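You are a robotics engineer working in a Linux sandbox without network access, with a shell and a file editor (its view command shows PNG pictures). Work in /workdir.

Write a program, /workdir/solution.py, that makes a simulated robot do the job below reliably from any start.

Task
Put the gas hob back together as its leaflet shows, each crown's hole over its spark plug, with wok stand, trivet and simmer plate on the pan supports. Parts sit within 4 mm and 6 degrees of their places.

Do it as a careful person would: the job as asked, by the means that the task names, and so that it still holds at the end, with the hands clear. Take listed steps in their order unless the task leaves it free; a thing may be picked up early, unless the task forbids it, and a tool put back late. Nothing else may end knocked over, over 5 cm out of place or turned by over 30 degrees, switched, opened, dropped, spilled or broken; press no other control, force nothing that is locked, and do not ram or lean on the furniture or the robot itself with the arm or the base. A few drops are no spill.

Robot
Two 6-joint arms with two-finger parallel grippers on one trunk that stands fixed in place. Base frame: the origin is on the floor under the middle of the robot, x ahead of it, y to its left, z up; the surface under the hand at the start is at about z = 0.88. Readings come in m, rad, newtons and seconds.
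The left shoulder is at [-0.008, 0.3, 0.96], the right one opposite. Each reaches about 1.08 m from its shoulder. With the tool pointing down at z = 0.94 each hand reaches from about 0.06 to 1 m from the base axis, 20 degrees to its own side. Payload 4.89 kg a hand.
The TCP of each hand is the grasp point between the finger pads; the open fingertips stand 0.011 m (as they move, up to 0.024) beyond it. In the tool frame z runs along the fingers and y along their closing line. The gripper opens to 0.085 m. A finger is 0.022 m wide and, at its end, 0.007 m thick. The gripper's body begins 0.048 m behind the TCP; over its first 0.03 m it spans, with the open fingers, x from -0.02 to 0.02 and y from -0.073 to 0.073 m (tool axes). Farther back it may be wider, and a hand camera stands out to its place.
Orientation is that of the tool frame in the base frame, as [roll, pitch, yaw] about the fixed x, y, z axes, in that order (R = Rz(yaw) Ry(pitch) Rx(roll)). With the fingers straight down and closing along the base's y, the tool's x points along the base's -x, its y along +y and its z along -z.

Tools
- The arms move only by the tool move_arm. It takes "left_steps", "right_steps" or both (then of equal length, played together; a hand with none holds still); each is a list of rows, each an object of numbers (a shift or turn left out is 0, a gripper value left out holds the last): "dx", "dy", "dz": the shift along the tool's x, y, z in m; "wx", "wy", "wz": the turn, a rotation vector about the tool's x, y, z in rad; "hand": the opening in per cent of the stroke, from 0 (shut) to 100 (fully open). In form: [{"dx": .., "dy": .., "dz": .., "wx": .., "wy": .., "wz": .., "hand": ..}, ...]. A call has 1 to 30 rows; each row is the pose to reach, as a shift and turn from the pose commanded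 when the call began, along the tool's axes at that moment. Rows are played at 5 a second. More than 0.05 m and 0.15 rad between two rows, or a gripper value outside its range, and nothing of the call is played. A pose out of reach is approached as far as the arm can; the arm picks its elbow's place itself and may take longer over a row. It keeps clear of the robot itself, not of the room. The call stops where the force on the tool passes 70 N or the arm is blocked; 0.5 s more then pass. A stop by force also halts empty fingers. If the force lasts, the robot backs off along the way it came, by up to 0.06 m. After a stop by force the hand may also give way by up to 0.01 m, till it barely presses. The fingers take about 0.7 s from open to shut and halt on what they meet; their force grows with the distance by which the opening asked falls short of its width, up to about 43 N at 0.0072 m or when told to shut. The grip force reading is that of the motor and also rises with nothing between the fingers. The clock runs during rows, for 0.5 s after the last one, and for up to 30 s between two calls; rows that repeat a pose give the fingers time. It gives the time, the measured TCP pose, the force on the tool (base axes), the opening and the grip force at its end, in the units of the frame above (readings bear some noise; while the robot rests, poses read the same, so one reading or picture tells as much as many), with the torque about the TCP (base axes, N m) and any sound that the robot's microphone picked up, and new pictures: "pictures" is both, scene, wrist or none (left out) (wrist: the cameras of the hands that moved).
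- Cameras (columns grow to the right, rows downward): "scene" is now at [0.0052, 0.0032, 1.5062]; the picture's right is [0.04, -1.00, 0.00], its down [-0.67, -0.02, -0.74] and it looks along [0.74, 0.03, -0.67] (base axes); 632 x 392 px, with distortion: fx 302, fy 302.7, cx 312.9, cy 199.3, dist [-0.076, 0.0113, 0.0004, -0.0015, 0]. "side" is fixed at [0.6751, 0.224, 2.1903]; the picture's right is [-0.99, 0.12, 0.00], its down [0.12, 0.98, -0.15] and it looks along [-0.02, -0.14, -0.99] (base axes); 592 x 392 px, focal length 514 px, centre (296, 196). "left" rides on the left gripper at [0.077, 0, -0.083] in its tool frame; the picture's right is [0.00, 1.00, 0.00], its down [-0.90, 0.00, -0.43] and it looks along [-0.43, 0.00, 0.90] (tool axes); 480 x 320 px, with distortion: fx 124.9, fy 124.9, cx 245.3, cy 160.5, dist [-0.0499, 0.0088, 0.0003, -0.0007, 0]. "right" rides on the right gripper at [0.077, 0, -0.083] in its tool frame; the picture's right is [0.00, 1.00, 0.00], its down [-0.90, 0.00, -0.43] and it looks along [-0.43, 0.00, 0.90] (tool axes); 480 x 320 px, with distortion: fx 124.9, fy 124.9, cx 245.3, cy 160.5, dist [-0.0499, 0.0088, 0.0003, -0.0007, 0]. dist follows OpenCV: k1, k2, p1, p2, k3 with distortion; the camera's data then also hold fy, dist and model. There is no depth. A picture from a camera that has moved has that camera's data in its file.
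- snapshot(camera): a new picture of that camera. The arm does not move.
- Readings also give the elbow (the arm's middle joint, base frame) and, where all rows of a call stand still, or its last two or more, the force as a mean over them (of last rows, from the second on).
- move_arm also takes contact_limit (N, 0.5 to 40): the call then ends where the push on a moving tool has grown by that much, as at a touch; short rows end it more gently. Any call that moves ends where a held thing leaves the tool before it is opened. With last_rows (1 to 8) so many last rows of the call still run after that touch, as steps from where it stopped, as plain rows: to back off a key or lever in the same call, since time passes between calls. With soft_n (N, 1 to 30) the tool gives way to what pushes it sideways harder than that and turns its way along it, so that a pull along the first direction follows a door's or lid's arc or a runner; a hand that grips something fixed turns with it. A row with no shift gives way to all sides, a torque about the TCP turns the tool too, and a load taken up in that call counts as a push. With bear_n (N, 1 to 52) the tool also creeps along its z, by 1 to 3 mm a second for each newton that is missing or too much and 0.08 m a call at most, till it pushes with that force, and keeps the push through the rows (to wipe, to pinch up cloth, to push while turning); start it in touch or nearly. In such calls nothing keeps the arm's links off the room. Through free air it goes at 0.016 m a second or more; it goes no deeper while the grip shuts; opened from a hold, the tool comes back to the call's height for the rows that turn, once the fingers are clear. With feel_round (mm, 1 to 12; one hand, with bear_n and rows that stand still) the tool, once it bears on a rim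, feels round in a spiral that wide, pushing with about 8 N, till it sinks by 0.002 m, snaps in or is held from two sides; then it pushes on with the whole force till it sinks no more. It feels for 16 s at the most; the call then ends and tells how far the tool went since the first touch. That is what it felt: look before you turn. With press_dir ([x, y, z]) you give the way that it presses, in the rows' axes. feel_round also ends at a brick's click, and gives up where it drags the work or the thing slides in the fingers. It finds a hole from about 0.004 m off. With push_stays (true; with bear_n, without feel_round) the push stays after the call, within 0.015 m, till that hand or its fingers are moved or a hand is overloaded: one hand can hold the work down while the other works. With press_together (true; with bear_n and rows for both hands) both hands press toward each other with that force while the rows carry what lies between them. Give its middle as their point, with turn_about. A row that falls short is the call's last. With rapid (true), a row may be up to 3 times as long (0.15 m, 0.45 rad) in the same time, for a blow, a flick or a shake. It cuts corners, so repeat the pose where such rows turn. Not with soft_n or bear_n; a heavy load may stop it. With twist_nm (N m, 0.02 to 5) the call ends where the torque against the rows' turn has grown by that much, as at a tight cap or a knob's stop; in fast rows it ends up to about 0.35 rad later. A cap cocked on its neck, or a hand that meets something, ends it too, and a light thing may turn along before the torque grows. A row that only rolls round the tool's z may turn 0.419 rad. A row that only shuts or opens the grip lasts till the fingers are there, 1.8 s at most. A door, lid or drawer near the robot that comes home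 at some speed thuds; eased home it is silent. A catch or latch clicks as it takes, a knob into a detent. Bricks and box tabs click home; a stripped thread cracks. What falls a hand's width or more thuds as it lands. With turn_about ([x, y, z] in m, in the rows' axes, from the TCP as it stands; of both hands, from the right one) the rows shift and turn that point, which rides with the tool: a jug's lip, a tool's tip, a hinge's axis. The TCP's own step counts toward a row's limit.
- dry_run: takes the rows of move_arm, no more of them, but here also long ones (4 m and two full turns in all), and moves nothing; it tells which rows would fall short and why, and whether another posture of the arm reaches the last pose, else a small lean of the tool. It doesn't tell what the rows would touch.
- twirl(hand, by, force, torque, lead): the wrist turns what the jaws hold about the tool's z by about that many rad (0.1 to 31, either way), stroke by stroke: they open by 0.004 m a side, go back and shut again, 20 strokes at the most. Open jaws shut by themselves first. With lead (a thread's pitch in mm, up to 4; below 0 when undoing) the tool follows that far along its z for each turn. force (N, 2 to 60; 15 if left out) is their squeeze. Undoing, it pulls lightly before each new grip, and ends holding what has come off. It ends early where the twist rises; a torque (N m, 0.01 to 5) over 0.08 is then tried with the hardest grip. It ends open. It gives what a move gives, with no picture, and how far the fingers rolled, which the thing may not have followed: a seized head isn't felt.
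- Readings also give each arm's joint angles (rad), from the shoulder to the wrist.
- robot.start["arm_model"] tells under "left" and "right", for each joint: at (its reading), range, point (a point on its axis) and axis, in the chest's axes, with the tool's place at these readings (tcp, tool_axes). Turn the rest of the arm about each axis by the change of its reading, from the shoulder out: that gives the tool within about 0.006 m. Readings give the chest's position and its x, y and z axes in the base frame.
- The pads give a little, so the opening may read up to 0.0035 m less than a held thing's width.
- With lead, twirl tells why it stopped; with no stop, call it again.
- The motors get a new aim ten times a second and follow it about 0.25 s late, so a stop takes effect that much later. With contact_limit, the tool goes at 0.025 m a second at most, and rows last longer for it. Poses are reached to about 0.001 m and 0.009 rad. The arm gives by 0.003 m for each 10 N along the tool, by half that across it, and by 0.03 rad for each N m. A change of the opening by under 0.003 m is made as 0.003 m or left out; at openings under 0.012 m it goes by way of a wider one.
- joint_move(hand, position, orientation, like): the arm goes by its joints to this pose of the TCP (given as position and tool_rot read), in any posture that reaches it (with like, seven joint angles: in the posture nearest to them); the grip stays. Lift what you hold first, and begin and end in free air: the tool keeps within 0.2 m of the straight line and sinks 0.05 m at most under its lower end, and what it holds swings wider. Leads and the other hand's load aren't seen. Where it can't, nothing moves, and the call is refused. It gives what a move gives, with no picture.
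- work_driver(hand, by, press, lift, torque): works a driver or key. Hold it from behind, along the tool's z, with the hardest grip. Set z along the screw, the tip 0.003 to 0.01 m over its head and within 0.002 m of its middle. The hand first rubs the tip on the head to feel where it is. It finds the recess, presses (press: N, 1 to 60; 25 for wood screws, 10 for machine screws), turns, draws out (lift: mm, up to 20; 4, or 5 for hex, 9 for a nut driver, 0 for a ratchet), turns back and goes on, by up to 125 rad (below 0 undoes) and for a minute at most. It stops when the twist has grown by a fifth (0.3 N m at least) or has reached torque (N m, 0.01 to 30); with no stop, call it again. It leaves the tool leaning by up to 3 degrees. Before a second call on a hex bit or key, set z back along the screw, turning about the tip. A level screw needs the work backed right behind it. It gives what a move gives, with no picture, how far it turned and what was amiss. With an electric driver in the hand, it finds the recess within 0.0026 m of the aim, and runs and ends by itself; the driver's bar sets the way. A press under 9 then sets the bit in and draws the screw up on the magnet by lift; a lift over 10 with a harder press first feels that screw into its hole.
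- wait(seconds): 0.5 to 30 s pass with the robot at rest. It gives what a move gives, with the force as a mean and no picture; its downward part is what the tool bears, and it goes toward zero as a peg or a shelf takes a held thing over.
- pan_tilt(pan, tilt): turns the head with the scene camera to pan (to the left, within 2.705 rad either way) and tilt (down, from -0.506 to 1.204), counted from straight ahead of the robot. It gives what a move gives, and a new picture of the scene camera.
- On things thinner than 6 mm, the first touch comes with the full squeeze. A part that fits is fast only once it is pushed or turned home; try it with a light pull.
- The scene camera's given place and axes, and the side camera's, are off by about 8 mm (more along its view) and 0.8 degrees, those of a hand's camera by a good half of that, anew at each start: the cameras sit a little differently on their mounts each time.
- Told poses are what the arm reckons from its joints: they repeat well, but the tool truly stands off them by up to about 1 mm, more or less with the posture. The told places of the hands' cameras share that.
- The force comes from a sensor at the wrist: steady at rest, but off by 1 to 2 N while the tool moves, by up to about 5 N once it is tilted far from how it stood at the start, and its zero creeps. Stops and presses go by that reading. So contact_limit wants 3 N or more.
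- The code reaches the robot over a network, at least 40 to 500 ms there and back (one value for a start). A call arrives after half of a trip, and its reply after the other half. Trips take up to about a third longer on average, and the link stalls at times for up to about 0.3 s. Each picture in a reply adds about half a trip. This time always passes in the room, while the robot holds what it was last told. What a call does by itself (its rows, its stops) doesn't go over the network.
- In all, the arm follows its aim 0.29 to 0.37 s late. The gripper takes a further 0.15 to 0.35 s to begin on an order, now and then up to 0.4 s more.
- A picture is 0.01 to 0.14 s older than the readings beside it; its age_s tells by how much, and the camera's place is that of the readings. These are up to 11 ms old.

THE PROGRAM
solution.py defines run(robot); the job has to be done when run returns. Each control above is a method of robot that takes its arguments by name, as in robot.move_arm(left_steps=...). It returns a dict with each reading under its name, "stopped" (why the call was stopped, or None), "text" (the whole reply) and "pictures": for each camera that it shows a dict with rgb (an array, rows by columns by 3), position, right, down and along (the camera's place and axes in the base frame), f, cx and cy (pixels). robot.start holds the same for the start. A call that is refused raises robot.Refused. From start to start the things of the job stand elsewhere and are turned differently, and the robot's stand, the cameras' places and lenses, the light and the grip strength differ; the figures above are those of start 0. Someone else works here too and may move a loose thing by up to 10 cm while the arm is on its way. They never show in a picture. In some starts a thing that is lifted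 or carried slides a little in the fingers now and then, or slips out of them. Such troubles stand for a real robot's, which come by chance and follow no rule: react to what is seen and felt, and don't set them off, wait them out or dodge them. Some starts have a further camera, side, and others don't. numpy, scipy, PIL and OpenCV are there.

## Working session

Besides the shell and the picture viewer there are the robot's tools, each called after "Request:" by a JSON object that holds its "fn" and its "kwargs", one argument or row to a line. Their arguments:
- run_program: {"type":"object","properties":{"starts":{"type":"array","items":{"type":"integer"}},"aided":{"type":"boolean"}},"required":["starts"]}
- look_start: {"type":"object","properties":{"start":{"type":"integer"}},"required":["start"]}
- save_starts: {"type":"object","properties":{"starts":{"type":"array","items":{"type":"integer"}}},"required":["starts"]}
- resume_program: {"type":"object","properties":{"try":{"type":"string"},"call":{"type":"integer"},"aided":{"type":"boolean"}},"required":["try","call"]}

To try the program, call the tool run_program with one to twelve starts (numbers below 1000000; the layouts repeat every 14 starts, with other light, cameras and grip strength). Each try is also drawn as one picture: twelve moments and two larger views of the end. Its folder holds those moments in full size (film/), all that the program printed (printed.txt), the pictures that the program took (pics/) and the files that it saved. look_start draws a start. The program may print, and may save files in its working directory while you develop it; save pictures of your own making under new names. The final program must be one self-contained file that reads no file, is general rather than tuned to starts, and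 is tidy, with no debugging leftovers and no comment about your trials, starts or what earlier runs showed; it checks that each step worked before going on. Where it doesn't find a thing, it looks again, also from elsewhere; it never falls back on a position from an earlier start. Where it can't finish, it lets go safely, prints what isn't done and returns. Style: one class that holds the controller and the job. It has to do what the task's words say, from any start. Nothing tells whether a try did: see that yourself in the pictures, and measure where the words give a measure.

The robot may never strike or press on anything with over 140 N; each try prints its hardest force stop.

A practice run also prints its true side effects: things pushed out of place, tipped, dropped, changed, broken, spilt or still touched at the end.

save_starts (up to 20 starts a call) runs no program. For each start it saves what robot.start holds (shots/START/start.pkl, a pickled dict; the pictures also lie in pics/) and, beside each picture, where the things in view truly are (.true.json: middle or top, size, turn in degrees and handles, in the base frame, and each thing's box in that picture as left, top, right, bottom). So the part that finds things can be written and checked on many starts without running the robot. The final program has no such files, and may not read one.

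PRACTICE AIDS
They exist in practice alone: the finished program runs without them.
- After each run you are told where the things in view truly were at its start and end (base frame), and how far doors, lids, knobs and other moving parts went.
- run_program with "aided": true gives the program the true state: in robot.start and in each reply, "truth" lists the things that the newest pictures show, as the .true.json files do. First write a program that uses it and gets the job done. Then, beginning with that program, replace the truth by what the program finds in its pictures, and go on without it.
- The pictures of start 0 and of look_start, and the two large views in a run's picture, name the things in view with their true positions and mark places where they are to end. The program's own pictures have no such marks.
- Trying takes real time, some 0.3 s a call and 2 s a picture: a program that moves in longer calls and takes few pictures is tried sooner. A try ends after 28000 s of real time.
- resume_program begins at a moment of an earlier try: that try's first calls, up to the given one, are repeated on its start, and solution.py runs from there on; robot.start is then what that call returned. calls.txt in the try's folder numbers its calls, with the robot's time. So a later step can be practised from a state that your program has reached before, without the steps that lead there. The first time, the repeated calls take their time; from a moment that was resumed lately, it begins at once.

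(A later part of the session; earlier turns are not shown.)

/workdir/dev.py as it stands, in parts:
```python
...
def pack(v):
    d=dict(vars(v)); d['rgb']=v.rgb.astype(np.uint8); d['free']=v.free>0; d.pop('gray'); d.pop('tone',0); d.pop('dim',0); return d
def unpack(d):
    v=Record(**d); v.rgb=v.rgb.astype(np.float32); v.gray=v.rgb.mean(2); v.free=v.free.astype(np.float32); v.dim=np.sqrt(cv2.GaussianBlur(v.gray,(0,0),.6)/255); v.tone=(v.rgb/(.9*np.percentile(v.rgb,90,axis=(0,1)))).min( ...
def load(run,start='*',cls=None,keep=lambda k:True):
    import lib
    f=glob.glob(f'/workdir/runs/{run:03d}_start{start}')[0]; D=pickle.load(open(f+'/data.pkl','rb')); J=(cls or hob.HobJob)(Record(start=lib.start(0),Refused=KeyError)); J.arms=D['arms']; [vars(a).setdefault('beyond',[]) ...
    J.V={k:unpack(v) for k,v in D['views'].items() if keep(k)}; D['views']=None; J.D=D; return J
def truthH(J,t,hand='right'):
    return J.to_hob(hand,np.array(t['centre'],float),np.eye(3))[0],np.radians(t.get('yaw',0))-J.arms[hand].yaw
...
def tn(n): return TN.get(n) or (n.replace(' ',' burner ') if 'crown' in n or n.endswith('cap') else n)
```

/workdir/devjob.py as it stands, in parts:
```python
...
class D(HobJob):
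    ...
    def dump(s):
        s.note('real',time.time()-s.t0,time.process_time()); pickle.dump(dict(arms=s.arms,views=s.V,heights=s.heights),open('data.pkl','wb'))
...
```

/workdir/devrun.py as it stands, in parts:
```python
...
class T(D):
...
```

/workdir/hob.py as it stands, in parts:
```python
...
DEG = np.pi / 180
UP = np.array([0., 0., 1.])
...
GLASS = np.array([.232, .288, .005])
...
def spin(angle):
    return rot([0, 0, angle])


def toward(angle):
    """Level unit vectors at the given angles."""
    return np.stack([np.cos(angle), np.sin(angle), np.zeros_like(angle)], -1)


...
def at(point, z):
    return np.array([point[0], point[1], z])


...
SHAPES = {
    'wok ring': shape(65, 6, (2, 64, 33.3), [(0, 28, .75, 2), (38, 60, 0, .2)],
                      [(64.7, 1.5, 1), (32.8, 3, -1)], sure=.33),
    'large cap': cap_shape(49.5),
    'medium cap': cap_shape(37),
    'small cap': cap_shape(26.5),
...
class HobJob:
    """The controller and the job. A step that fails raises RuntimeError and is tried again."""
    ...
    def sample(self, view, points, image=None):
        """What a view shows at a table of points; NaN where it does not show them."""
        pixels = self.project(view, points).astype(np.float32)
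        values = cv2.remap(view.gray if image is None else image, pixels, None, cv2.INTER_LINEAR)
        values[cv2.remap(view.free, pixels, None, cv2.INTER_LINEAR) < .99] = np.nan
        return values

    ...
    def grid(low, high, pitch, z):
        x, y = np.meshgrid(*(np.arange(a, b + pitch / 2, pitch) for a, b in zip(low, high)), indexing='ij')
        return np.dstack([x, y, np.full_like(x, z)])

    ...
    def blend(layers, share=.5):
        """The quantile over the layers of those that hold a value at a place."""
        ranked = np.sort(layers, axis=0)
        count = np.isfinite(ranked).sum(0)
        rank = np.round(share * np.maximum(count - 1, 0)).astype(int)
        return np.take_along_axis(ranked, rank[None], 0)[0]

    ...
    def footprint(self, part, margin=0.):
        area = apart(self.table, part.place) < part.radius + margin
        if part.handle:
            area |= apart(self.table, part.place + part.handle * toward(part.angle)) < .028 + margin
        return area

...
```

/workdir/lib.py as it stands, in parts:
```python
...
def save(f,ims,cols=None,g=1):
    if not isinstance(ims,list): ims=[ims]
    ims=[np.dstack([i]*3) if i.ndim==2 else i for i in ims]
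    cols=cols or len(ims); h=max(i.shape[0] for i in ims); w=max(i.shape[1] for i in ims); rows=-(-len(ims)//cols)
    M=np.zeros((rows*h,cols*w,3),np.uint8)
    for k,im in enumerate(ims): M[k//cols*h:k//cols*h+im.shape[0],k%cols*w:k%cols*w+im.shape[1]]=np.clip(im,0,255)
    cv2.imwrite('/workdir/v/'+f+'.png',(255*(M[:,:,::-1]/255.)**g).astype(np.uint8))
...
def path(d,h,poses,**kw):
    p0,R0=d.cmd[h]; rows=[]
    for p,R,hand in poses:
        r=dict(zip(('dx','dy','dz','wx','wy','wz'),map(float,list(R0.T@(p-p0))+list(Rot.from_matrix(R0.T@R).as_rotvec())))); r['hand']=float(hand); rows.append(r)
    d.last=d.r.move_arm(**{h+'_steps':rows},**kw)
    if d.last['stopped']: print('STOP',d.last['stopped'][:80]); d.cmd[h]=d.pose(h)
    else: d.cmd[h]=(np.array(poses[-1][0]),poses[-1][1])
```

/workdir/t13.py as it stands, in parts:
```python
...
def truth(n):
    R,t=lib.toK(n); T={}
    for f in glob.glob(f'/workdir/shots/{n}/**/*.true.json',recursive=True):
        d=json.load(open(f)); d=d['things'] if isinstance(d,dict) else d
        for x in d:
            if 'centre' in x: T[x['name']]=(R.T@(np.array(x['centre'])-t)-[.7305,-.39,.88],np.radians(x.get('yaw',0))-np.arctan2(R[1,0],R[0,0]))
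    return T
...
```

```bash
cd /workdir && cat src/g_cap.py src/h_supports.py src/i_job.py
```

```text
    # ------------------------------------------------------------------ the large cap

    def push_to_edge(self, part):
        """Slides the cap in the V of half open fingers to the left edge of the glass, in the right arm's reach."""
        heights, cloud, opening = self.relief(part.name), self.cloud(.05, 100), .05
        back, z = np.sqrt(part.radius ** 2 - (opening / 2) ** 2) + .011, .001 + tip_length(opening)
        disc = part.radius * toward(np.linspace(0, 2 * np.pi, 60))
        pushes = []
        for x in np.r_[part.place[0], np.arange(-.17, .1, .015)]:
            end = np.array([x, GLASS[1] + part.radius + .001, 0])
            if self.solve('right', end + [.01, part.radius + .005, .02], rolled(12.5 * DEG), .15) is None:
                continue
            if apart(end, part.place) < .004:
                return
            heading = np.arctan2(*(end - part.place)[1::-1])
            way = np.linspace(part.place - .008 * toward(heading), end, 12)
            tools = way - back * toward(heading) + z * UP
            for hand, R in product(HANDS, (down(heading), down(heading + np.pi))):
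                if self.reach(hand, tools[0], R) is not None and self.reach(hand, tools[-1], R) is not None:
                    cost = self.crowding(heights, tools[:, None] + cloud @ R.T) + self.crowding(heights, way[:, None] + disc)
                    pushes.append((cost + .002 * (hand != self.hand) + .02 * apart(end, part.place), hand, tools, R, end))
        if not pushes:
            raise RuntimeError(f'no arm can get at the {part.name}')
        hand, tools, R, end = min(pushes, key=lambda push: push[0])[1:]
        self.use(hand)
        self.travel(hand, tools[0] + .02 * UP, R, opening)
        self.descend(hand, tools[0])
        if self.touch(hand, tools[-1], 6, .005) and apart(self.pose(hand)[0], tools[-1]) > .004:
            self.touch(hand, tools[-1], 6, .005)
        part.place = end
        self.move(hand, self.pose(hand)[0] + (tools[0] - tools[-1]) * .004 / apart(tools[0], tools[-1]) + .02 * UP)

    def upend(self, hand, part):
        """Tips the cap up against the edge of the glass with one fingertip, and pinches it by its faces."""
        opening, across, R = part.hold.opening, 2 * part.radius, rolled(12.5 * DEG)
        tip = np.array([0, opening / 2, tip_length(opening)])
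        start = part.place + [0, part.radius + .004, 0] - R @ tip
        self.travel(hand, start + .02 * UP, R, opening)
        self.move(hand, start + .008 * UP, R)
        if not self.touch(hand, start - .005 * UP, 3) or self.pose(hand)[0][2] > start[2] + .003:
            raise RuntimeError(f'the counter beside the {part.name} is not free')
        if not self.touch(hand, self.pose(hand)[0] - [0, .014, 0]):
            raise RuntimeError(f'the {part.name} is not at the edge of the glass')
        pivot = self.pose(hand)[0] + R @ tip - [0, across, 0]
        self.move(hand, self.pose(hand)[0] - [0, .0028, 0], R, step=.002)
        slopes = np.linspace(0, 100 * DEG, 51)
        turns = np.array([rolled(a) for a in np.interp(slopes, [15 * DEG, 95 * DEG], [12.5 * DEG, -40 * DEG])])
        rays = np.c_[0 * slopes, np.cos(slopes), np.sin(slopes)]
        points = pivot + (across - .0028 - .001 * rays[:, 2:]) * rays - turns @ tip
        for piece, step in ((slice(4), .002), (slice(3, None), .005)):
            self.follow(hand, points[piece], Rotation.from_matrix(turns[piece]), step=step, turn=.04, pressing=True)
        self.slip_off(hand, points[-1] + .006 * UP, turns[-1])
        R, length = rolled(-13 * DEG), across - .025 + tip_length(.005)
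        self.move(hand, pivot + [0, .0025, 0] - length * R[:, 2], R, step=.005, turn=.08)
        self.grip(hand, 0)
        self.held, self.way = part, Record(offset=np.array([0, 0, -.052]), axes=np.eye(3))
        rolls = np.linspace(-13, 50, 22) * DEG
        turns = Rotation.from_matrix([rolled(a) for a in rolls])
        lift = np.interp(rolls, [-13 * DEG, 15 * DEG, 50 * DEG], [0, .004, .035])
        self.follow(hand, pivot + [0, .0025, 0] + np.outer(lift, UP) - turns.apply([0, 0, length]), turns,
                    step=.02, turn=.1, pressing=True)

    def lay(self, hand, part):
        """Rests the far rim of the pinched cap on its crown, and draws the lower finger out from under it."""
        R, opening = rolled(65 * DEG), .02
        p = part.goal - [0, .035, 0] - R @ [0, .0025, .1017]
        disc = part.radius * toward(np.linspace(0, 2 * np.pi, 24))[:, [0, 2, 1]] + [0, 0, .052]
        self.travel(hand, p + .025 * UP, R, load=disc, turn=.1)
        self.move(hand, p + .015 * UP, R, step=.01)
        self.touch(hand, p - .012 * UP, 3)
        self.held, part.place, part.astray = None, part.goal + [0, .018, 0], True
        self.grip(hand, opening)
        tips = part.goal + np.array([(0, .047, .016), (0, .056, .008), (0, .064, .002), (0, .078, 0)])
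        for tip in tips:
            self.slip_off(hand, tip - R @ [0, opening / 2, tip_length(opening)], R)
        self.rise(hand, .12)

    def nudge(self, hand, part):
        """Centres a cap that lies on its crown by pushing it from all sides, till no push ends early."""
        R, sides = down(0, 10 * DEG), list(toward(np.array([90, 180, -90, 0]) * DEG))
        for u in islice(sides, 8):
            end = part.goal + u * (part.radius + abs(u) @ [.0112, .0054, 0]) - tip_length(0) * R[:, 2]
            start = end + u * (.012 + max(u @ (part.place - part.goal), 0))
            self.travel(hand, start + .012 * UP, R, 0)
            if self.touch(hand, start, 3, .003):
                raise RuntimeError(f'the {part.name} is not where it was seen')
            self.touch(hand, end)
            self.note('nudge', apart(self.pose(hand)[0], end) * 1e3)
            if apart(self.pose(hand)[0], end) > .0025:
                sides.append(u)
            self.move(hand, start + .012 * UP, R)

    def drag(self, hand, part):
        """Centres the cap inside the wok ring by bearing on it with the shut fingers."""
        top = part.place + UP * (part.height + tip_length(0))
        p, R = self.hover(hand, [(top, down(a * DEG)) for a in range(-180, 180, 30)], 0, above=.01)
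        self.touch(hand, p - .008 * UP, 3)
        self.move(hand, self.pose(hand)[0] + at(part.goal - part.place, 0), R, step=.001, bear_n=4)
        self.rise(hand, .09)

    def carry_large_cap(self, part):
        """The cap is wider than the fingers open, so it has to be stood on its rim to be gripped."""
        if self.held is None:
            self.locate(self.hand, part)
            self.push_to_edge(part)
            self.use('right')
            self.locate('right', part)
            if abs(part.place[1] - GLASS[1] - part.radius) > .006:
                raise RuntimeError(f'the {part.name} is not at the edge of the glass')
            self.upend('right', part)
        self.lay('right', part)
        self.nudge('right', part)
        self.inspect(part)

    # ------------------------------------------------------------------ the pan supports

    @staticmethod
    def frame_pairs():
        """Points on and beside the bars of a support's frame, in its own axes."""
        bars = [((x, y, 0), (side, 0, 0)) for x in (-FRAME[0], CROSSBAR)
                for y in np.linspace(-.12, .12, 13) for side in (1, -1)]
        bars += [((x, y, 0), (0, side, 0)) for y in (-FRAME[1], FRAME[1])
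                 for x in np.linspace(-.19, .15, 15) for side in (1, -1)]
        points, outward = np.array(bars).transpose(1, 0, 2)
        return np.vstack([points + .003 * outward, points + .008 * outward])

    def fit_leaning(self, views, y):
        """The match, the middle of the top bar and the lean of a support that stands near y."""
        pairs = self.frame_pairs() + [FRAME[0], 0, 0]

        def tops(trials):
            return np.c_[trials[:, :2], .008 + 2 * FRAME[0] * np.cos(trials[:, 2])]

        def scores(trials):
            turns = Rotation.from_euler('yz', trials[:, 2:] + [np.pi / 2, 0]).as_matrix()
            return self.contrast(views, tops(trials)[:, None] + pairs @ turns.transpose(0, 2, 1), np.ones(len(pairs) // 2))

        trials = np.array(list(product(np.arange(.28, .4, .007), y + np.arange(-.1, .1, .004), np.array([8, 14, 20]) * DEG, [0])))
        best, steps = trials[scores(trials).argmax()], np.array(list(product((0, -1, 1), repeat=4)))
        for size in np.repeat([.003, .0015, .0007], 5):
            trials = best + size * steps * [1, 1, 4, 6]
            best = trials[scores(trials).argmax()]
        return scores(best[None])[0], tops(best[None])[0], best[2]

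    def swing_path(self, hand, support, top, lean):
        """The tool's path that lets a support down like a lid; its top bar rolls between the pads."""
        slope = np.linspace(np.pi / 2 + lean, 3 * DEG, 41)
        rays = np.c_[-np.cos(slope), 0 * slope, np.sin(slope)]
        low = np.maximum(np.cos(slope), 0)[:, None]
        steer = np.clip(support.goal[1] - top[1], -.012, .012)
        bars = top - .39 * rays[0] + (.39 + .012 * low) * rays + low * [0, steer, .008]
        leans = np.interp(slope, [5 * DEG, 62 * DEG], [0, 83 * DEG])
        x, y, _ = top - self.to_hob(hand, self.arms[hand].points[0], np.eye(3))[0]
        for handle, side in product(support.handles, (-1, 1)):
            headings = np.interp(slope, [75 * DEG, 95 * DEG], [0, .8 * np.arctan2(y + handle, x)])
            turns = np.array([down(*angles) @ spin(side * np.pi / 2) for angles in zip(headings, leans)])
            points = bars + [0, handle, 0] - .008 * turns[:, :, 2]
            if all(self.solve(hand, p, R, .12) is not None for p, R in zip(points[::5], turns[::5])):
                return points, turns
        raise RuntimeError(f'the {hand} arm cannot swing the {support.name}')

    def find_leaning(self, hand, support):
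        """Looks for the support at the wall behind the hob; gives its top bar and its lean, or None."""
        y = support.goal[1]
        points, turns = self.swing_path(hand, support, np.array([.335, y - .01, .39]), 14 * DEG)
        self.travel(hand, np.array([0, y, .24]), turns[26], .04)
        for shift in (0, .05, -.05):
            stations = np.array([(.14, 0, .35), (.2, 0, .4)]) + [0, points[0, 1] + shift, 0]
            if shift == 0 or all(self.solve(hand, p, turns[0], .1) is not None for p in stations):
                score, top, lean = self.fit_leaning([self.look(hand, p, turns[0]) for p in stations], y)
                self.note('leaning', score, top * 1e3, lean / DEG)
                if score > .38:
                    return top, lean
        self.move(hand, np.array([0, y, .24]), turns[26])
        return None

    def lower_support(self, hand, support, top, lean):
        """Takes a leaning support by its top bar and lays it down on the hob."""
        points, turns = self.swing_path(hand, support, top, lean)
        self.move(hand, points[0] - .04 * turns[0][:, 2], turns[0])
        self.touch(hand, points[0], step=.005)
        if not .007 < self.grip(hand, 0) < .015:
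            self.grip(hand, .04)
            self.move(hand, points[0] - .1 * turns[0][:, 2], turns[0], step=.02)
            raise RuntimeError(f'the fingers missed the {support.name}')
        hinge = top[0] - 2 * FRAME[0] * np.sin(lean)
        support.place = np.array([hinge - FRAME[0] - .004, (top[1] + support.goal[1]) / 2, 0])
        self.follow(hand, points, Rotation.from_matrix(turns), step=.02, turn=.07)
        self.touch(hand, at(points[-1], .01), 18)
        self.grip(hand, .022)
        self.rise(hand, .1, .02)

    def pinch(self, hand, support, point, heading):
        """Shuts the fingers on a bar of a lying support; the hand gives way, and so measures where it lies."""
        for shift in (0, .025, -.025):
            R = down(heading * DEG + support.goal_angle)
            across = R[:, 1]
            p = support.place + spin(support.goal_angle) @ point + tip_length(.009) * UP
            poses = [(p + shift * across, R), (p + shift * across, spin(np.pi) @ R)]
            start, R = self.hover(hand, poses, .04, above=.06 - point[2])
            blocked = self.touch(hand, start, 5, .005) and self.pose(hand)[0][2] > start[2] + .004
            if not blocked:
                self.play(hand, [self.pose(hand)] * 8, 0, soft_n=2)
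                if .005 < self.width(hand) < .012:
                    support.place = support.place + across * (across @ (self.pose(hand)[0] - p))
                    self.note('pinch', support.place * 1e3, rotvec(R.T @ self.pose(hand)[1]) / DEG)
                    return R
                self.grip(hand, .03)
        raise RuntimeError(f'the fingers do not find the {support.name}')

    def align_support(self, hand, support, goal):
        """Feels where a lying support is and tells whether that is the goal; if not, lifts it there."""
        felt = False
        with suppress(RuntimeError):
            self.pinch(hand, support, *support.pinches[0])
            self.grip(hand, .03)
            felt = True
        R = self.pinch(hand, support, *support.pinches[1])
        there = felt and apart(support.place, goal) < .0018
        if not there:
            p = self.pose(hand)[0]
            q = at(goal + spin(support.goal_angle) @ support.pinches[1][0], p[2])
            self.move(hand, p + .012 * UP, R, step=.003)
            self.move(hand, q + .012 * UP, R, step=.003, pressing=True)
            self.touch(hand, q - .01 * UP, 12)
            support.place = goal
        self.grip(hand, .03)
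        self.rise(hand, .1, .02)
        return there

    def fit_support(self, support):
        """Lays the support down if it leans at the wall, else feels for it on the hob, and brings it to its place.

        While its neighbour has yet to come down, it is kept a little farther out.
        """
        self.use('right')
        leaning = (support.place is None or support.failures) and self.find_leaning('right', support)
        if leaning:
            self.lower_support('right', support, *leaning)
        elif support.place is None:
            support.place = support.goal + [.012, 0, 0]
        if any(other.place is None for other in self.supports):
            self.align_support('right', support, support.goal + [0, .006 * np.sign(support.goal[1]), 0])
            return
        for _ in range(3):
            support.done = support.done or self.align_support('right', support, support.goal)
        if not support.done:
            raise RuntimeError(f'the {support.name} does not stay in its place')

    # ------------------------------------------------------------------ the job

    def prepare(self):
        """Finds the hob, the parts and what else stands on the counter."""
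        self.find_hob()
        self.use('left' if self.solve('left', np.array([0, .45, .1]), down(0), .1) is not None else 'right')
        self.rise(self.hand, .29)
        views = self.survey(self.hand, self.parts.values())
        self.map_obstacles(self.surveyed + views)

    def recover(self):
        """After a step has failed: sets down what is still held, notes what fell, and gets the hand clear."""
        hand, part = self.hand, self.held
        if part is not None and self.holds(hand, part):
            self.rise(hand, min(self.pose(hand)[0][2] + .02, .13), .006)
            if part.name in LARGE_CAP:
                return
            self.put(part, self.way, self.stopovers(part)[0] if part.astray else part.place.copy(), 0.)
        elif part is not None:
            p, R = self.arms[hand].behind
            self.held, part.place, part.astray = None, grounded(p - R @ self.way.axes.T @ self.way.offset), True
            for other in self.parts.values():
                if other.done and (other.name in ACCESSORIES) == (part.name in ACCESSORIES):
                    other.shaken |= apart(other.place, part.place) < other.radius + part.radius + .05
        p, R = self.pose(hand)
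        self.move(hand, p, R, min(self.width(hand) + .007, STROKE))
        self.slip_off(hand, at(p, max(p[2], min(p[2] + .03, .13))), R)

    def attempt(self, step, thing):
        """Runs a step on a part or a support, and makes ready for another go if it fails."""
        try:
            return step(thing)
        except self.troubles as trouble:
            self.note('TROUBLE', trouble)
            thing.failures += 1
            if thing.failures > 11:
                raise
            for crown in self.parts.values():
                crown.shaken |= crown.name == vars(thing).get('covers')
        try:
            self.recover()
        except self.troubles as trouble:
            self.note('TROUBLE2', trouble)
            self.recover()

    def next_step(self):
        """What is to be done next and with which thing; None when all is in place."""
        parts = self.parts.values()
        covered = [part.covers for part in parts if part.place is not None and apart(part.place, part.goal) < .03]
        for part in parts:
            if part.astray:
                return self.rescue, part
        for part in parts:
            if part.shaken and part.name not in covered:
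                return self.inspect, part
        for step, names in ((self.carry, CROWNS), (self.carry, CAPS), (self.carry_large_cap, LARGE_CAP),
                            (self.fit_support, SUPPORTS), (self.carry, ACCESSORIES)):
            waiting = [thing for thing in (*parts, *self.supports) if thing.name in names and not thing.done]
            if waiting and step == self.carry:
                ready = [part for part in waiting if not part.after or self.parts[part.after].done]
                return step, min(ready, key=lambda part: self.plan(part).cost + .002 * part.failures + .05 * part.height)
            if waiting:
                return step, min(waiting, key=lambda thing: thing.place is not None)
        return None

    def work(self):
        """Takes one step after another, and at the end looks once more at what lies on the supports."""
        self.prepare()
        for review in ((), ACCESSORIES):
            for name in review:
                self.parts[name].shaken = True
            for step, thing in iter(self.next_step, None):
                self.attempt(step, thing)

    def withdraw(self, hand):
        """Sets down what is still held on whatever lies under it, and takes the hand away."""
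        part, self.held = self.held, None
        if part is not None:
            with suppress(*self.troubles):
                self.touch(hand, at(self.pose(hand)[0], 0))
            self.grip(hand, part.hold.release)
        with suppress(*self.troubles):
            self.rise(hand, .2, .02)
            self.park(hand)

    def run(self):
        """Does the job; whatever happens, it ends with empty hands clear of the hob."""
        try:
            self.work()
        except self.troubles as trouble:
            print('Giving up:', trouble)
            with suppress(*self.troubles):
                self.recover()
        self.withdraw(self.hand)
        undone = [thing.name for thing in (*self.parts.values(), *self.supports) if not thing.done]
        print('Not in place: ' + ', '.join(undone) if undone else 'The hob is back together.')


def run(robot):
    HobJob(robot).run()
```

```bash
cd /workdir && cat devjob.py devrun.py dev.py judge.py final.py; ls runs/049_start180 runs/049_start180/film
```

```text
from dev import *
import inspect, traceback, warnings, time
warnings.simplefilter('ignore')
def f(v,k=1e3,d=1): return '('+' '.join(f'{x*k:.{d}f}' for x in v)+')'
class D(HobJob):
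    cap=1750
    def __init__(s,robot):
        super().__init__(robot); s.V={}; s.T={}; s.cur=None; s.L=open('log.txt','w',buffering=1); s.t0=time.time()
    def where(s):
        return '/'.join([x.function for x in inspect.stack(0) if x.filename.endswith('hob.py') and x.function not in('play','follow','move','fit_all','carry','run','<listcomp>','look_down','work','attempt','hover','carry_large_cap','fit_support')][::-1][-3:])
    def tr(s,name,hand=None):
        t={t['name']:t for t in s.reply.get('truth',[]) if 'size' in t}.get(tn(name))
        if not t: return '-'
        c=s.K(t['centre']); y=t['yaw']-np.degrees(s.kyaw)
        return f"{f(c)} y{y:.0f} t{t['tilt']}"
    def K(s,c):
        if not hasattr(s,'kyaw'):
            import lib; s.n=int(os.getcwd().split('start')[-1])%14; s.KR,s.Kt=lib.toK(s.n); s.kyaw=np.arctan2(s.KR[1,0],s.KR[0,0])
        return s.KR.T@(np.array(c)-s.Kt)-[.7305,-.39,.88]
    def note(s,*a):
        txt=' '.join(f(x,1) if isinstance(x,np.ndarray) else f'{x:.2f}' if isinstance(x,(float,np.floating)) else str(x) for x in a)
        s.L.write(f"{s.reply['time']:.0f} ## {txt} | {s.tr(s.cur) if s.cur else ''}\n")
    def play(s,hand,poses,width=None,pressing=False,**o):
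        if time.time()-s.t0>240+4*s.reply['time']: raise KeyboardInterrupt
        r=super().play(hand,poses,width,pressing,**o); p,R=s.pose(hand)
        s.L.write(f"{s.reply['time']:.0f} {hand[0]} {s.where()} {f(p)} dz{(p[2]-poses[-1][0][2])*1e3:.1f} w{s.width(hand)*1e3:.1f} F{f(s.wrench(hand)[0],1,0)} {s.tr(s.cur) if s.cur else ''} {'FEEL '+s.reply['text'].split(chr(10))[0][:90] if 'feel_round' in o else ''}{'TOUCH' if r and 'changed by' in r else r or ''}{' SHORT' if not r and np.linalg.norm(p-poses[-1][0])>.006 else ''}\n")
        return r
    def view(s,name):
        v=super().view(name); v.truth={t['name']:t for t in s.reply.get('truth',[]) if 'size' in t}; v.time=s.reply['time']; s.V[f"{len(s.V):03d} {s.cur} {s.where()}"]=pack(v); return v
    def attempt(s,step,part):
        if s.reply['time']>s.cap: raise KeyboardInterrupt
        s.cur=part.name; s.note('CARRY',part.name,part.place*1e3 if part.place is not None else ''); r=super().attempt(step,part); s.dump(); return r
    def take(s,part,w):
        s.note('take',w.hand,'cost',w.cost*1e3,'lean',np.degrees(np.arccos(min(1,-w.axes[2,2]))),'seen',part.place*1e3,part.angle/DEG,'to',w.goal*1e3,w.turn/DEG); return super().take(part,w)
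    def search_astray(s,part,views,middle):
        r=super().search_astray(part,views,middle); t=views[0].truth.get(tn(part.name))
        s.H=getattr(s,'H',[]); s.H.append(dict(name=part.name,keys=[k for k in s.V][-len(views):],middle=middle,truth=t,state={k:(p.place,p.done) for k,p in s.parts.items()},sup=[x.done for x in s.supports])); pickle.dump(s.H,open('hunts.pkl','wb'))
        return r
    def fit_glass(s,h,V):
        e=super().fit_glass(h,V); a=s.arms[h]; s.note('cal',h,len(V),e,s.K(a.origin)*1e3,(a.yaw-s.kyaw)/DEG); return e
    def dump(s):
        s.note('real',time.time()-s.t0,time.process_time()); pickle.dump(dict(arms=s.arms,views=s.V,heights=s.heights),open('data.pkl','wb'))
def go(robot,body,cls=D):
    J=cls(robot)
    try: body(J)
    except KeyboardInterrupt: print('CAP',[t.name for t in (*J.parts.values(),*J.supports) if not t.done])
    except Exception: print(traceback.format_exc()[-700:])
    finally: J.dump()
def quick(J,hand):
    "skip the survey: places from the saved truth"
    import t13
    J.find_hob(); J.K([0,0,0]); O=t13.setup(J.n); J.heights=O.heights
    for k,P in J.parts.items(): P.place,P.angle=O.parts[k].place,O.parts[k].angle
    J.use(hand)
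import sys,os; sys.path.insert(0,'/workdir')
from devjob import *
class T(D):
    slow=0
    def play(s,hand,poses,width=None,pressing=False,**o):
        t,u=time.time(),s.reply['time']; r=super().play(hand,poses,width,pressing,**o)
        k=(time.time()-t)/(s.reply['time']-u)
        if k>6: s.L.write(f"{s.reply['time']:.0f} ## RATE {k:.1f}\n")
        s.slow=s.slow+1 if k>10 else 0
        if s.slow>3: raise KeyboardInterrupt
        return r
def run(robot): go(robot,lambda J:J.run(),T)
import sys; sys.path.insert(0,'/workdir')
import pickle, numpy as np, copy, hob, glob, cv2
from hob import *
from lib import save
import os
for _f in "abc":
    if os.getcwd()=="/workdir" and os.path.exists(f"v/{_f}.png"): os.remove(f"v/{_f}.png")
np.set_printoptions(precision=4,suppress=True,linewidth=170)
def pack(v):
    d=dict(vars(v)); d['rgb']=v.rgb.astype(np.uint8); d['free']=v.free>0; d.pop('gray'); d.pop('tone',0); d.pop('dim',0); return d
def unpack(d):
    v=Record(**d); v.rgb=v.rgb.astype(np.float32); v.gray=v.rgb.mean(2); v.free=v.free.astype(np.float32); v.dim=np.sqrt(cv2.GaussianBlur(v.gray,(0,0),.6)/255); v.tone=(v.rgb/(.9*np.percentile(v.rgb,90,axis=(0,1)))).min(2).astype(np.float32); return v
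def load(run,start='*',cls=None,keep=lambda k:True):
    import lib
    f=glob.glob(f'/workdir/runs/{run:03d}_start{start}')[0]; D=pickle.load(open(f+'/data.pkl','rb')); J=(cls or hob.HobJob)(Record(start=lib.start(0),Refused=KeyError)); J.arms=D['arms']; [vars(a).setdefault('beyond',[]) for a in J.arms.values()]; J.start=int(f.split('start')[-1])
    J.V={k:unpack(v) for k,v in D['views'].items() if keep(k)}; D['views']=None; J.D=D; return J
def truthH(J,t,hand='right'):
    return J.to_hob(hand,np.array(t['centre'],float),np.eye(3))[0],np.radians(t.get('yaw',0))-J.arms[hand].yaw
TN={'wok ring':'wok burner ring','wok cap':'wok centre cap','trivet':'brass trivet','left support':'left pan support','right support':'right pan support'}
def tn(n): return TN.get(n) or (n.replace(' ',' burner ') if 'crown' in n or n.endswith('cap') else n)
"judge.py RUN: errors at the end from the last truth in a dev log + troubles"
import sys,glob,re,pickle,numpy as np
sys.path.insert(0,'/workdir')
for d in sorted(glob.glob(f'/workdir/runs/{int(sys.argv[1]):03d}_start*')):
    L=open(d+'/log.txt').read().splitlines()
    T=[re.sub(r'; the commanded.*|(?<=\d)\.\d','',l.replace('## TROUBLE ','').replace(' | ',' '))[:110] for l in L if 'TROUBLE' in l]
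    print('==',d.split('start')[-1],L[-1].split()[0],open(d+'/printed.txt').read().strip()[-160:].replace('\n',' '))
    for t in T[:int(sys.argv[2]) if len(sys.argv)>2 else 6]: print('   ',t)
"hob.py without the logging calls -> solution.py (or the given file)"
import re,sys,subprocess
subprocess.run(['python','build.py'])
s=''.join(l for l in open('hob.py') if not re.match(r'\s*self\.note\(',l))
s=s.replace('''        except self.troubles as trouble:
            thing.failures += 1''','''        except self.troubles:
            thing.failures += 1''').replace('''        except self.troubles as trouble:
            self.recover()

''','''        except self.troubles:
            self.recover()

''')
compile(s,'s','exec'); assert 'self.note(' not in s
open(sys.argv[1] if len(sys.argv)>1 else 'solution.py','w').write(s)
print(len(s.splitlines()),'lines; longest',max(map(len,s.splitlines())),'; over 120:',sum(len(l)>120 for l in s.splitlines()))
runs/049_start180:
calls.txt
data.pkl
film
film.png
log.txt
pics
printed.txt
solution.py

runs/049_start180/film:
00_0s.png
01_35s.png
02_69s.png
03_125s.png
04_168s.png
05_237s.png
06_305s.png
07_426s.png
08_536s.png
09_735s.png
10_862s.png
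11_996s.png
```

```bash
cd /workdir && cat > t70.py <<'E'
from dev import *
import sys
run,start=int(sys.argv[1]),int(sys.argv[2])
J=load(run,start,keep=lambda k:int(k[:3])<32)
H=J.D['heights']; J.heights=H
for k,v in J.V.items():
    t=v.truth.get('soap bar') or v.truth.get('soap')
    names=[n for n in v.truth if 'soap' in n]
    if names:
        t=v.truth[names[0]]; print(k,round(v.time),truthH(J,t)[0]*1e3,t['yaw'],t.get('size'))
im=cv2.applyColorMap(np.clip(H/.1*255,0,255).astype(np.uint8),cv2.COLORMAP_JET)[::-1,::-1,::-1]
V=[v for k,v in J.V.items() if 'survey' in k]
top=J.blend([J.sample(v,J.table,v.rgb) for v in V])[::-1,::-1]
out=np.hstack([im,np.nan_to_num(top).astype(np.uint8)])
save(cv2.resize(out,None,fx=1.5,fy=1.5),'v/a.png') if 0 else cv2.imwrite('v/a.png',cv2.resize(out,None,fx=1.5,fy=1.5)[...,::-1])
E
python t70.py 49 180
```

```text
007 None use/calibrate/look 30 [-70.9924 533.3638  12.2807] -81.0 [0.079, 0.05, 0.026]
008 None use/calibrate/look 32 [-70.9924 533.3638  12.2807] -81.0 [0.079, 0.05, 0.026]
009 None use/calibrate/look 35 [-70.9924 533.3638  12.2807] -81.0 [0.079, 0.05, 0.026]
010 None prepare/survey 40 [-70.9924 533.3638  12.2807] -81.0 [0.079, 0.05, 0.026]
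011 None prepare/survey 43 [-70.9924 533.3638  12.2807] -81.0 [0.079, 0.05, 0.026]
012 None prepare/survey 48 [-70.9924 533.3638  12.2807] -81.0 [0.079, 0.05, 0.026]
013 None prepare/survey 52 [-70.9924 533.3638  12.2807] -81.0 [0.079, 0.05, 0.026]
016 small crown locate/measure/look_at 88 [-70.9924 533.3638  12.2807] -81.0 [0.079, 0.05, 0.026]
017 small crown approach 97 [-70.9924 533.3638  12.2807] -81.0 [0.079, 0.05, 0.026]
019 wok crown locate/measure/look_at 137 [-70.9924 533.3638  12.2807] -81.0 [0.079, 0.05, 0.026]
020 wok crown approach 142 [-70.9924 533.3638  12.2807] -81.0 [0.079, 0.05, 0.026]
026 large crown approach 235 [-78.042  512.1435  12.2807] -42.0 [0.079, 0.05, 0.026]
027 large crown take 250 [-78.042  512.1435  12.2807] -42.0 [0.079, 0.05, 0.026]
029 medium cap locate/measure/look_at 287 [-78.042  512.1435  12.2807] -42.0 [0.079, 0.05, 0.026]
```

View /workdir/v/a.png

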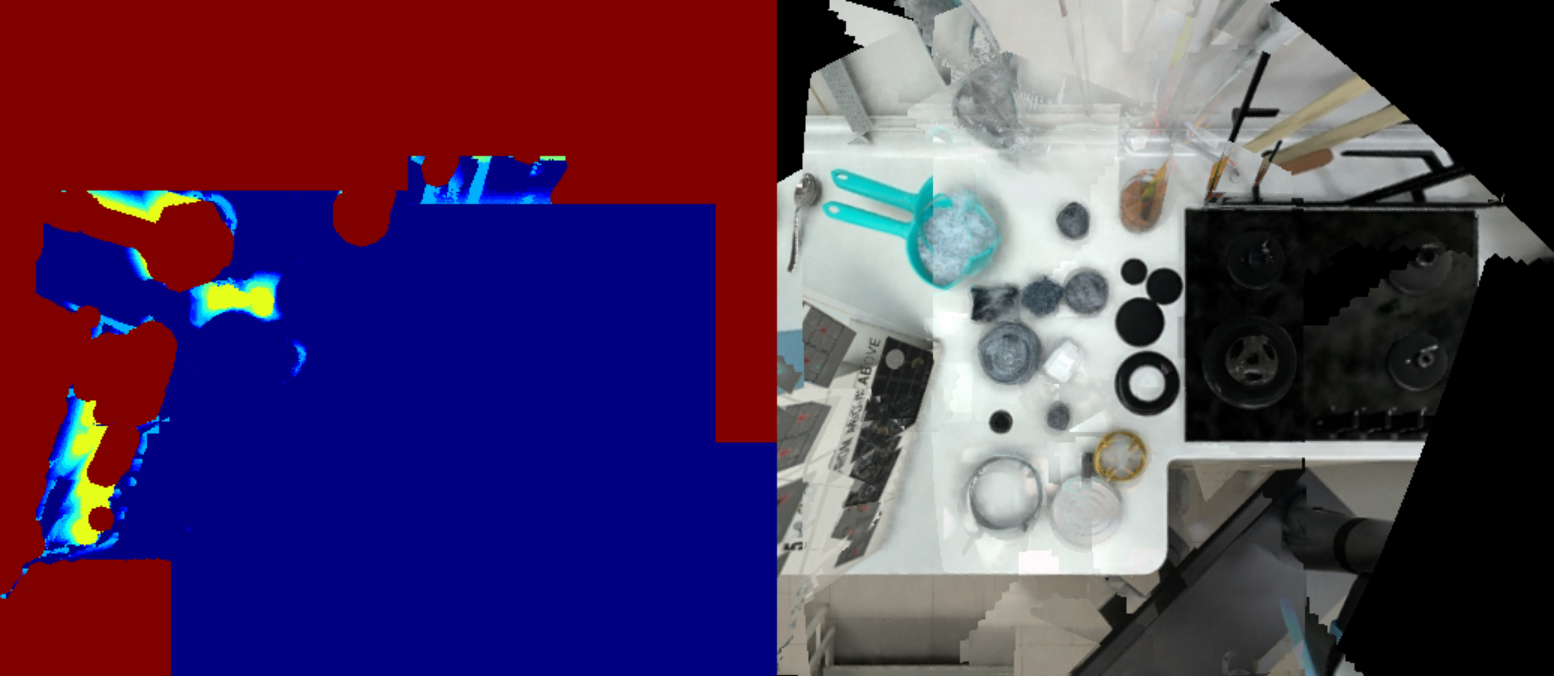

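```bash
cd /workdir && ls runs | tail -42 | tr '\n' ' '; cat > t71.py <<'E'
from dev import *
import sys
seen={}
for d in sorted(glob.glob('runs/04[6-9]_start*'))[::-1]:
    run,start=int(d[5:8]),int(d.split('start')[1])
    if not os.path.exists(d+'/data.pkl') or seen.get(start%14,0)>=1: continue
    J=load(run,start,keep=lambda k:int(k[:3])<16)
    if not any('survey' in k for k in J.V): continue
    seen[start%14]=seen.get(start%14,0)+1
    H=J.D['heights']; T={}
    for k,v in J.V.items():
        if 'survey' in k or 'calib' in k: T.update(v.truth)
    out=[]
    for n,t in T.items():
        if n in [tn(x) for x in SHAPES] or 'support' in n: continue
        c,y=truthH(J,t); s=np.array(t['size'])
        if not(-.45<c[0]<.27 and .28<c[1]<.85) : continue
        loc=(J.table-c)@spin(y); m=(abs(loc[...,0])<s[0]/2*.8)&(abs(loc[...,1])<s[1]/2*.8)
        top=c[2]+s[2]/2
        if m.any(): out.append(f"{n}({c[0]*1e3:.0f},{c[1]*1e3:.0f}) top{top*1e3:.0f} map{np.median(H[m])*1e3:.0f}/{H[m].max()*1e3:.0f}")
    print(start%14,run,start,'; '.join(out))
E
python t71.py
```

```text
044_start124 044_start125 045_start116 045_start120 045_start121 045_start122 045_start123 046_start126 046_start127 046_start128 046_start129 046_start130 046_start132 046_start134 046_start135 046_start136 046_start137 046_start138 046_start139 047_start152 048_start140 048_start141 048_start142 048_start143 048_start144 048_start145 048_start147 048_start148 048_start149 048_start150 048_start153 048_start166 049_start143 049_start147 049_start155 049_start156 049_start158 049_start160 049_start161 049_start165 049_start166 049_start180 12 49 180 soap bar(-71,533) top25 map0/25; beech spoon(249,361) top279 map300/300; old wooden spoon(237,352) top261 map300/300
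11 49 165 soap bar(-70,532) top25 map0/30; beech spoon(248,360) top279 map300/300; old wooden spoon(236,351) top261 map300/300
7 49 161 soap bar(-71,534) top26 map0/30; beech spoon(249,362) top280 map300/300; old wooden spoon(237,353) top262 map300/300
6 49 160 soap bar(-71,533) top25 map0/30
4 49 158 soap bar(-71,534) top26 map0/25
2 49 156 soap bar(-70,533) top25 map0/25; beech spoon(249,360) top279 map300/300; old wooden spoon(237,351) top261 map300/300
1 49 155 soap bar(-70,533) top25 map0/30
3 49 143 soap bar(-71,533) top25 map0/30
13 48 153 soap bar(-70,533) top26 map0/25
10 48 150 soap bar(-70,533) top25 map0/30
9 48 149 soap bar(-71,533) top25 map0/30; beech spoon(249,360) top279 map300/300; old wooden spoon(237,351) top261 map300/300
8 48 148 soap bar(-71,533) top25 map0/30
5 48 145 soap bar(-70,533) top26 map0/30; beech spoon(249,360) top280 map300/300; old wooden spoon(237,351) top262 map300/300
0 48 140 soap bar(-71,533) top26 map0/30
```

```bash
cd /workdir && cat > t72.py <<'E'
from dev import *
rows=[]
for run,start in ((49,180),(49,147),(49,160),(48,140),(49,165)):
    J=load(run,start,keep=lambda k:int(k[:3])<17 and 'survey' in k)
    tab=J.grid((-.16,.44),(.02,.62),.001,.012)
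    ims=[np.nan_to_num(J.sample(v,tab,v.rgb))[::-1,::-1] for v in list(J.V.values())[:6]]
    while len(ims)<6: ims.append(ims[0]*0)
    rows.append(np.hstack(ims))
cv2.imwrite('v/a.png',cv2.resize(np.vstack(rows).astype(np.uint8),None,fx=1.2,fy=1.2)[...,::-1])
E
python t72.py
```

```text
(no output)
```

View /workdir/v/a.png

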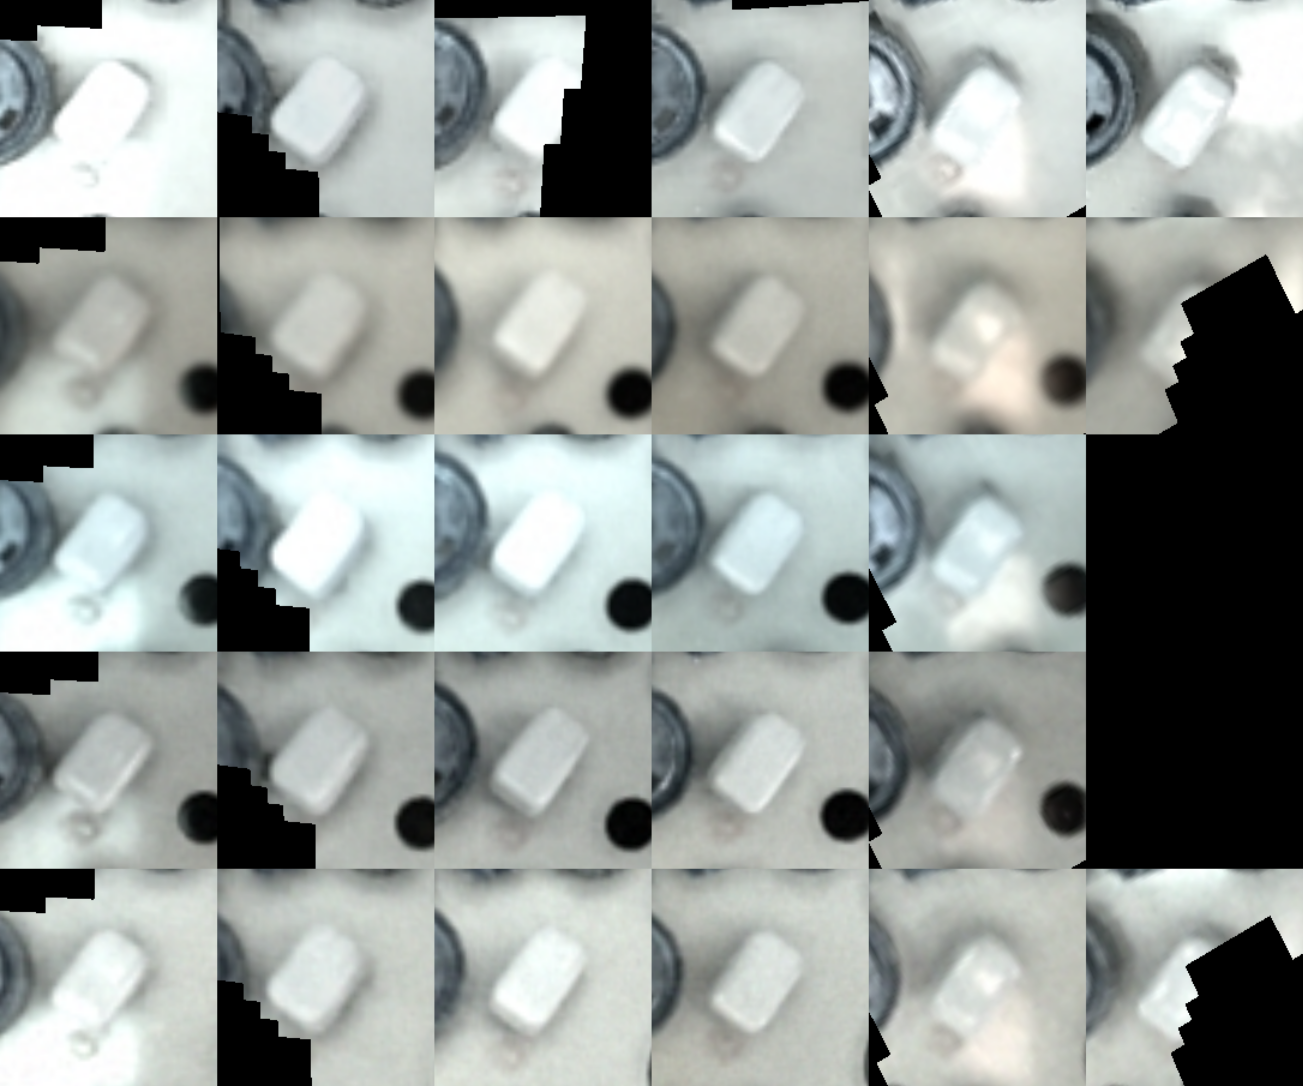

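```bash
cd /workdir && cat > t73.py <<'E'
from dev import *
import t13
# cache the survey mosaics
out={}
for d in sorted(glob.glob('runs/04[6-9]_start*')):
    run,start=int(d[5:8]),int(d.split('start')[1])
    if not os.path.exists(d+'/data.pkl'): continue
    J=load(run,start,keep=lambda k:int(k[:3])<17 and ('None' in k))
    V=[v for k,v in J.V.items() if 'survey' in k]
    if not V: continue
    T={}
    for v in J.V.values(): T.update(v.truth)
    pl={}
    for n in SHAPES:
        if tn(n) in T:
            c,y=truthH(J,T[tn(n)]); pl[n]=(at(c,0),y)
    out[run,start]=dict(arms=J.arms,V=[pack(v) for v in V],pl=pl,H=J.D['heights'])
pickle.dump(out,open('surveys.pkl','wb')); print(len(out))
E
python t73.py; ls -la surveys.pkl; sed -n 1,30p t13.py
```

```text
35
-rw-r--r-- 1 agent agent 183419985 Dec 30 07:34 surveys.pkl
"plans on all layouts with truth places"
from mock import *
import json,time,sys
def truth(n):
    R,t=lib.toK(n); T={}
    for f in glob.glob(f'/workdir/shots/{n}/**/*.true.json',recursive=True):
        d=json.load(open(f)); d=d['things'] if isinstance(d,dict) else d
        for x in d:
            if 'centre' in x: T[x['name']]=(R.T@(np.array(x['centre'])-t)-[.7305,-.39,.88],np.radians(x.get('yaw',0))-np.arctan2(R[1,0],R[0,0]))
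    return T
H0=load(34,14).D['heights']
def setup(n,cls=HobJob):
    J=cls(Bot(n)); frame(J,n); T=truth(n); J.hand='right' if n in(9,12) else 'left'; J.heights=H0.copy()
    for a in J.arms.values(): a.calibrated=True
    for k,P in J.parts.items():
        c,y=T[tn(k)]
        if 'simmer' in k: y=y-134*DEG; c=c-.0125*toward(y)
        P.place,P.angle=at(c,0),y; J.heights[apart(J.table,c)<P.radius+.02]=0
    J.heights[(J.heights<.04)&(J.table[...,0]<-.17)]=0
    return J
if __name__=='__main__':
  for n in map(int,sys.argv[1:]):
    J=setup(n); t0=time.time(); out=[]
    for names in(CROWNS,CAPS,ACCESSORIES):
        parts=[J.parts[k] for k in names]
        for it in range(8):
            ready=[p for p in parts if not p.done and (not p.after or J.parts[p.after].done)]
            if not ready: break
            P,w=min(((p,J.plan(p)) for p in ready),key=lambda x:x[1].cost)
            if not w.hand: out.append('FAIL '+str([p.name for p in ready])); break
```

```bash
cd /workdir && cat > t74.py <<'E'
from dev import *
import lib
S=pickle.load(open('surveys.pkl','rb'))
def job(key):
    s=S[key]; J=hob.HobJob(Record(start=lib.start(0),Refused=KeyError)); J.arms=s['arms']
    for n,(c,y) in s['pl'].items():
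        if 'simmer' in n: y=y-134*DEG; c=c-.0125*toward(y)
        J.parts[n].place,J.parts[n].angle=c,y
    J.heights=s['H']
    return J,[unpack(v) for v in s['V']]
def disc(n): return cv2.getStructuringElement(cv2.MORPH_ELLIPSE,(n,n))
def pale(J,V):
    known=np.zeros(J.worktop.shape,bool)
    for P in J.parts.values():
        if P.place is not None: known|=J.footprint(P,.008+P.height/2)
    known|=(J.heights>.04)|(J.table[...,1]<GLASS[1]+.012)
    L=[];G=[]
    for v in V:
        g=np.log(J.sample(v,J.table+.015*UP)+5)
        L.append(g-np.nanpercentile(g[J.worktop&~known],50))
        G.append(np.gradient(g))
    M=J.blend(np.array(L)); gx,gy=J.blend(np.array(G)[:,0]),J.blend(np.array(G)[:,1])
    return known,M,gx,gy
if __name__=='__main__':
  rows=[];row=[]
  for key in list(S)[-12:]:
    J,V=job(key); known,M,gx,gy=pale(J,V)
    a=np.clip(np.nan_to_num(M)*400+128,0,255); b=np.clip(np.nan_to_num(np.hypot(gx,gy))*4000,0,255); a[known]=0; b[known]=60
    sl=(slice(80,330),slice(240,420))
    row+= [a[sl][::-1,::-1],b[sl][::-1,::-1]]
    if len(row)==8: rows.append(np.hstack(row)); row=[]
  cv2.imwrite('v/a.png',cv2.resize(np.vstack(rows).astype(np.uint8),None,fx=1.1,fy=1.1))
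E
python t74.py 2>&1 | tail -3
```

```text
(no output)
```

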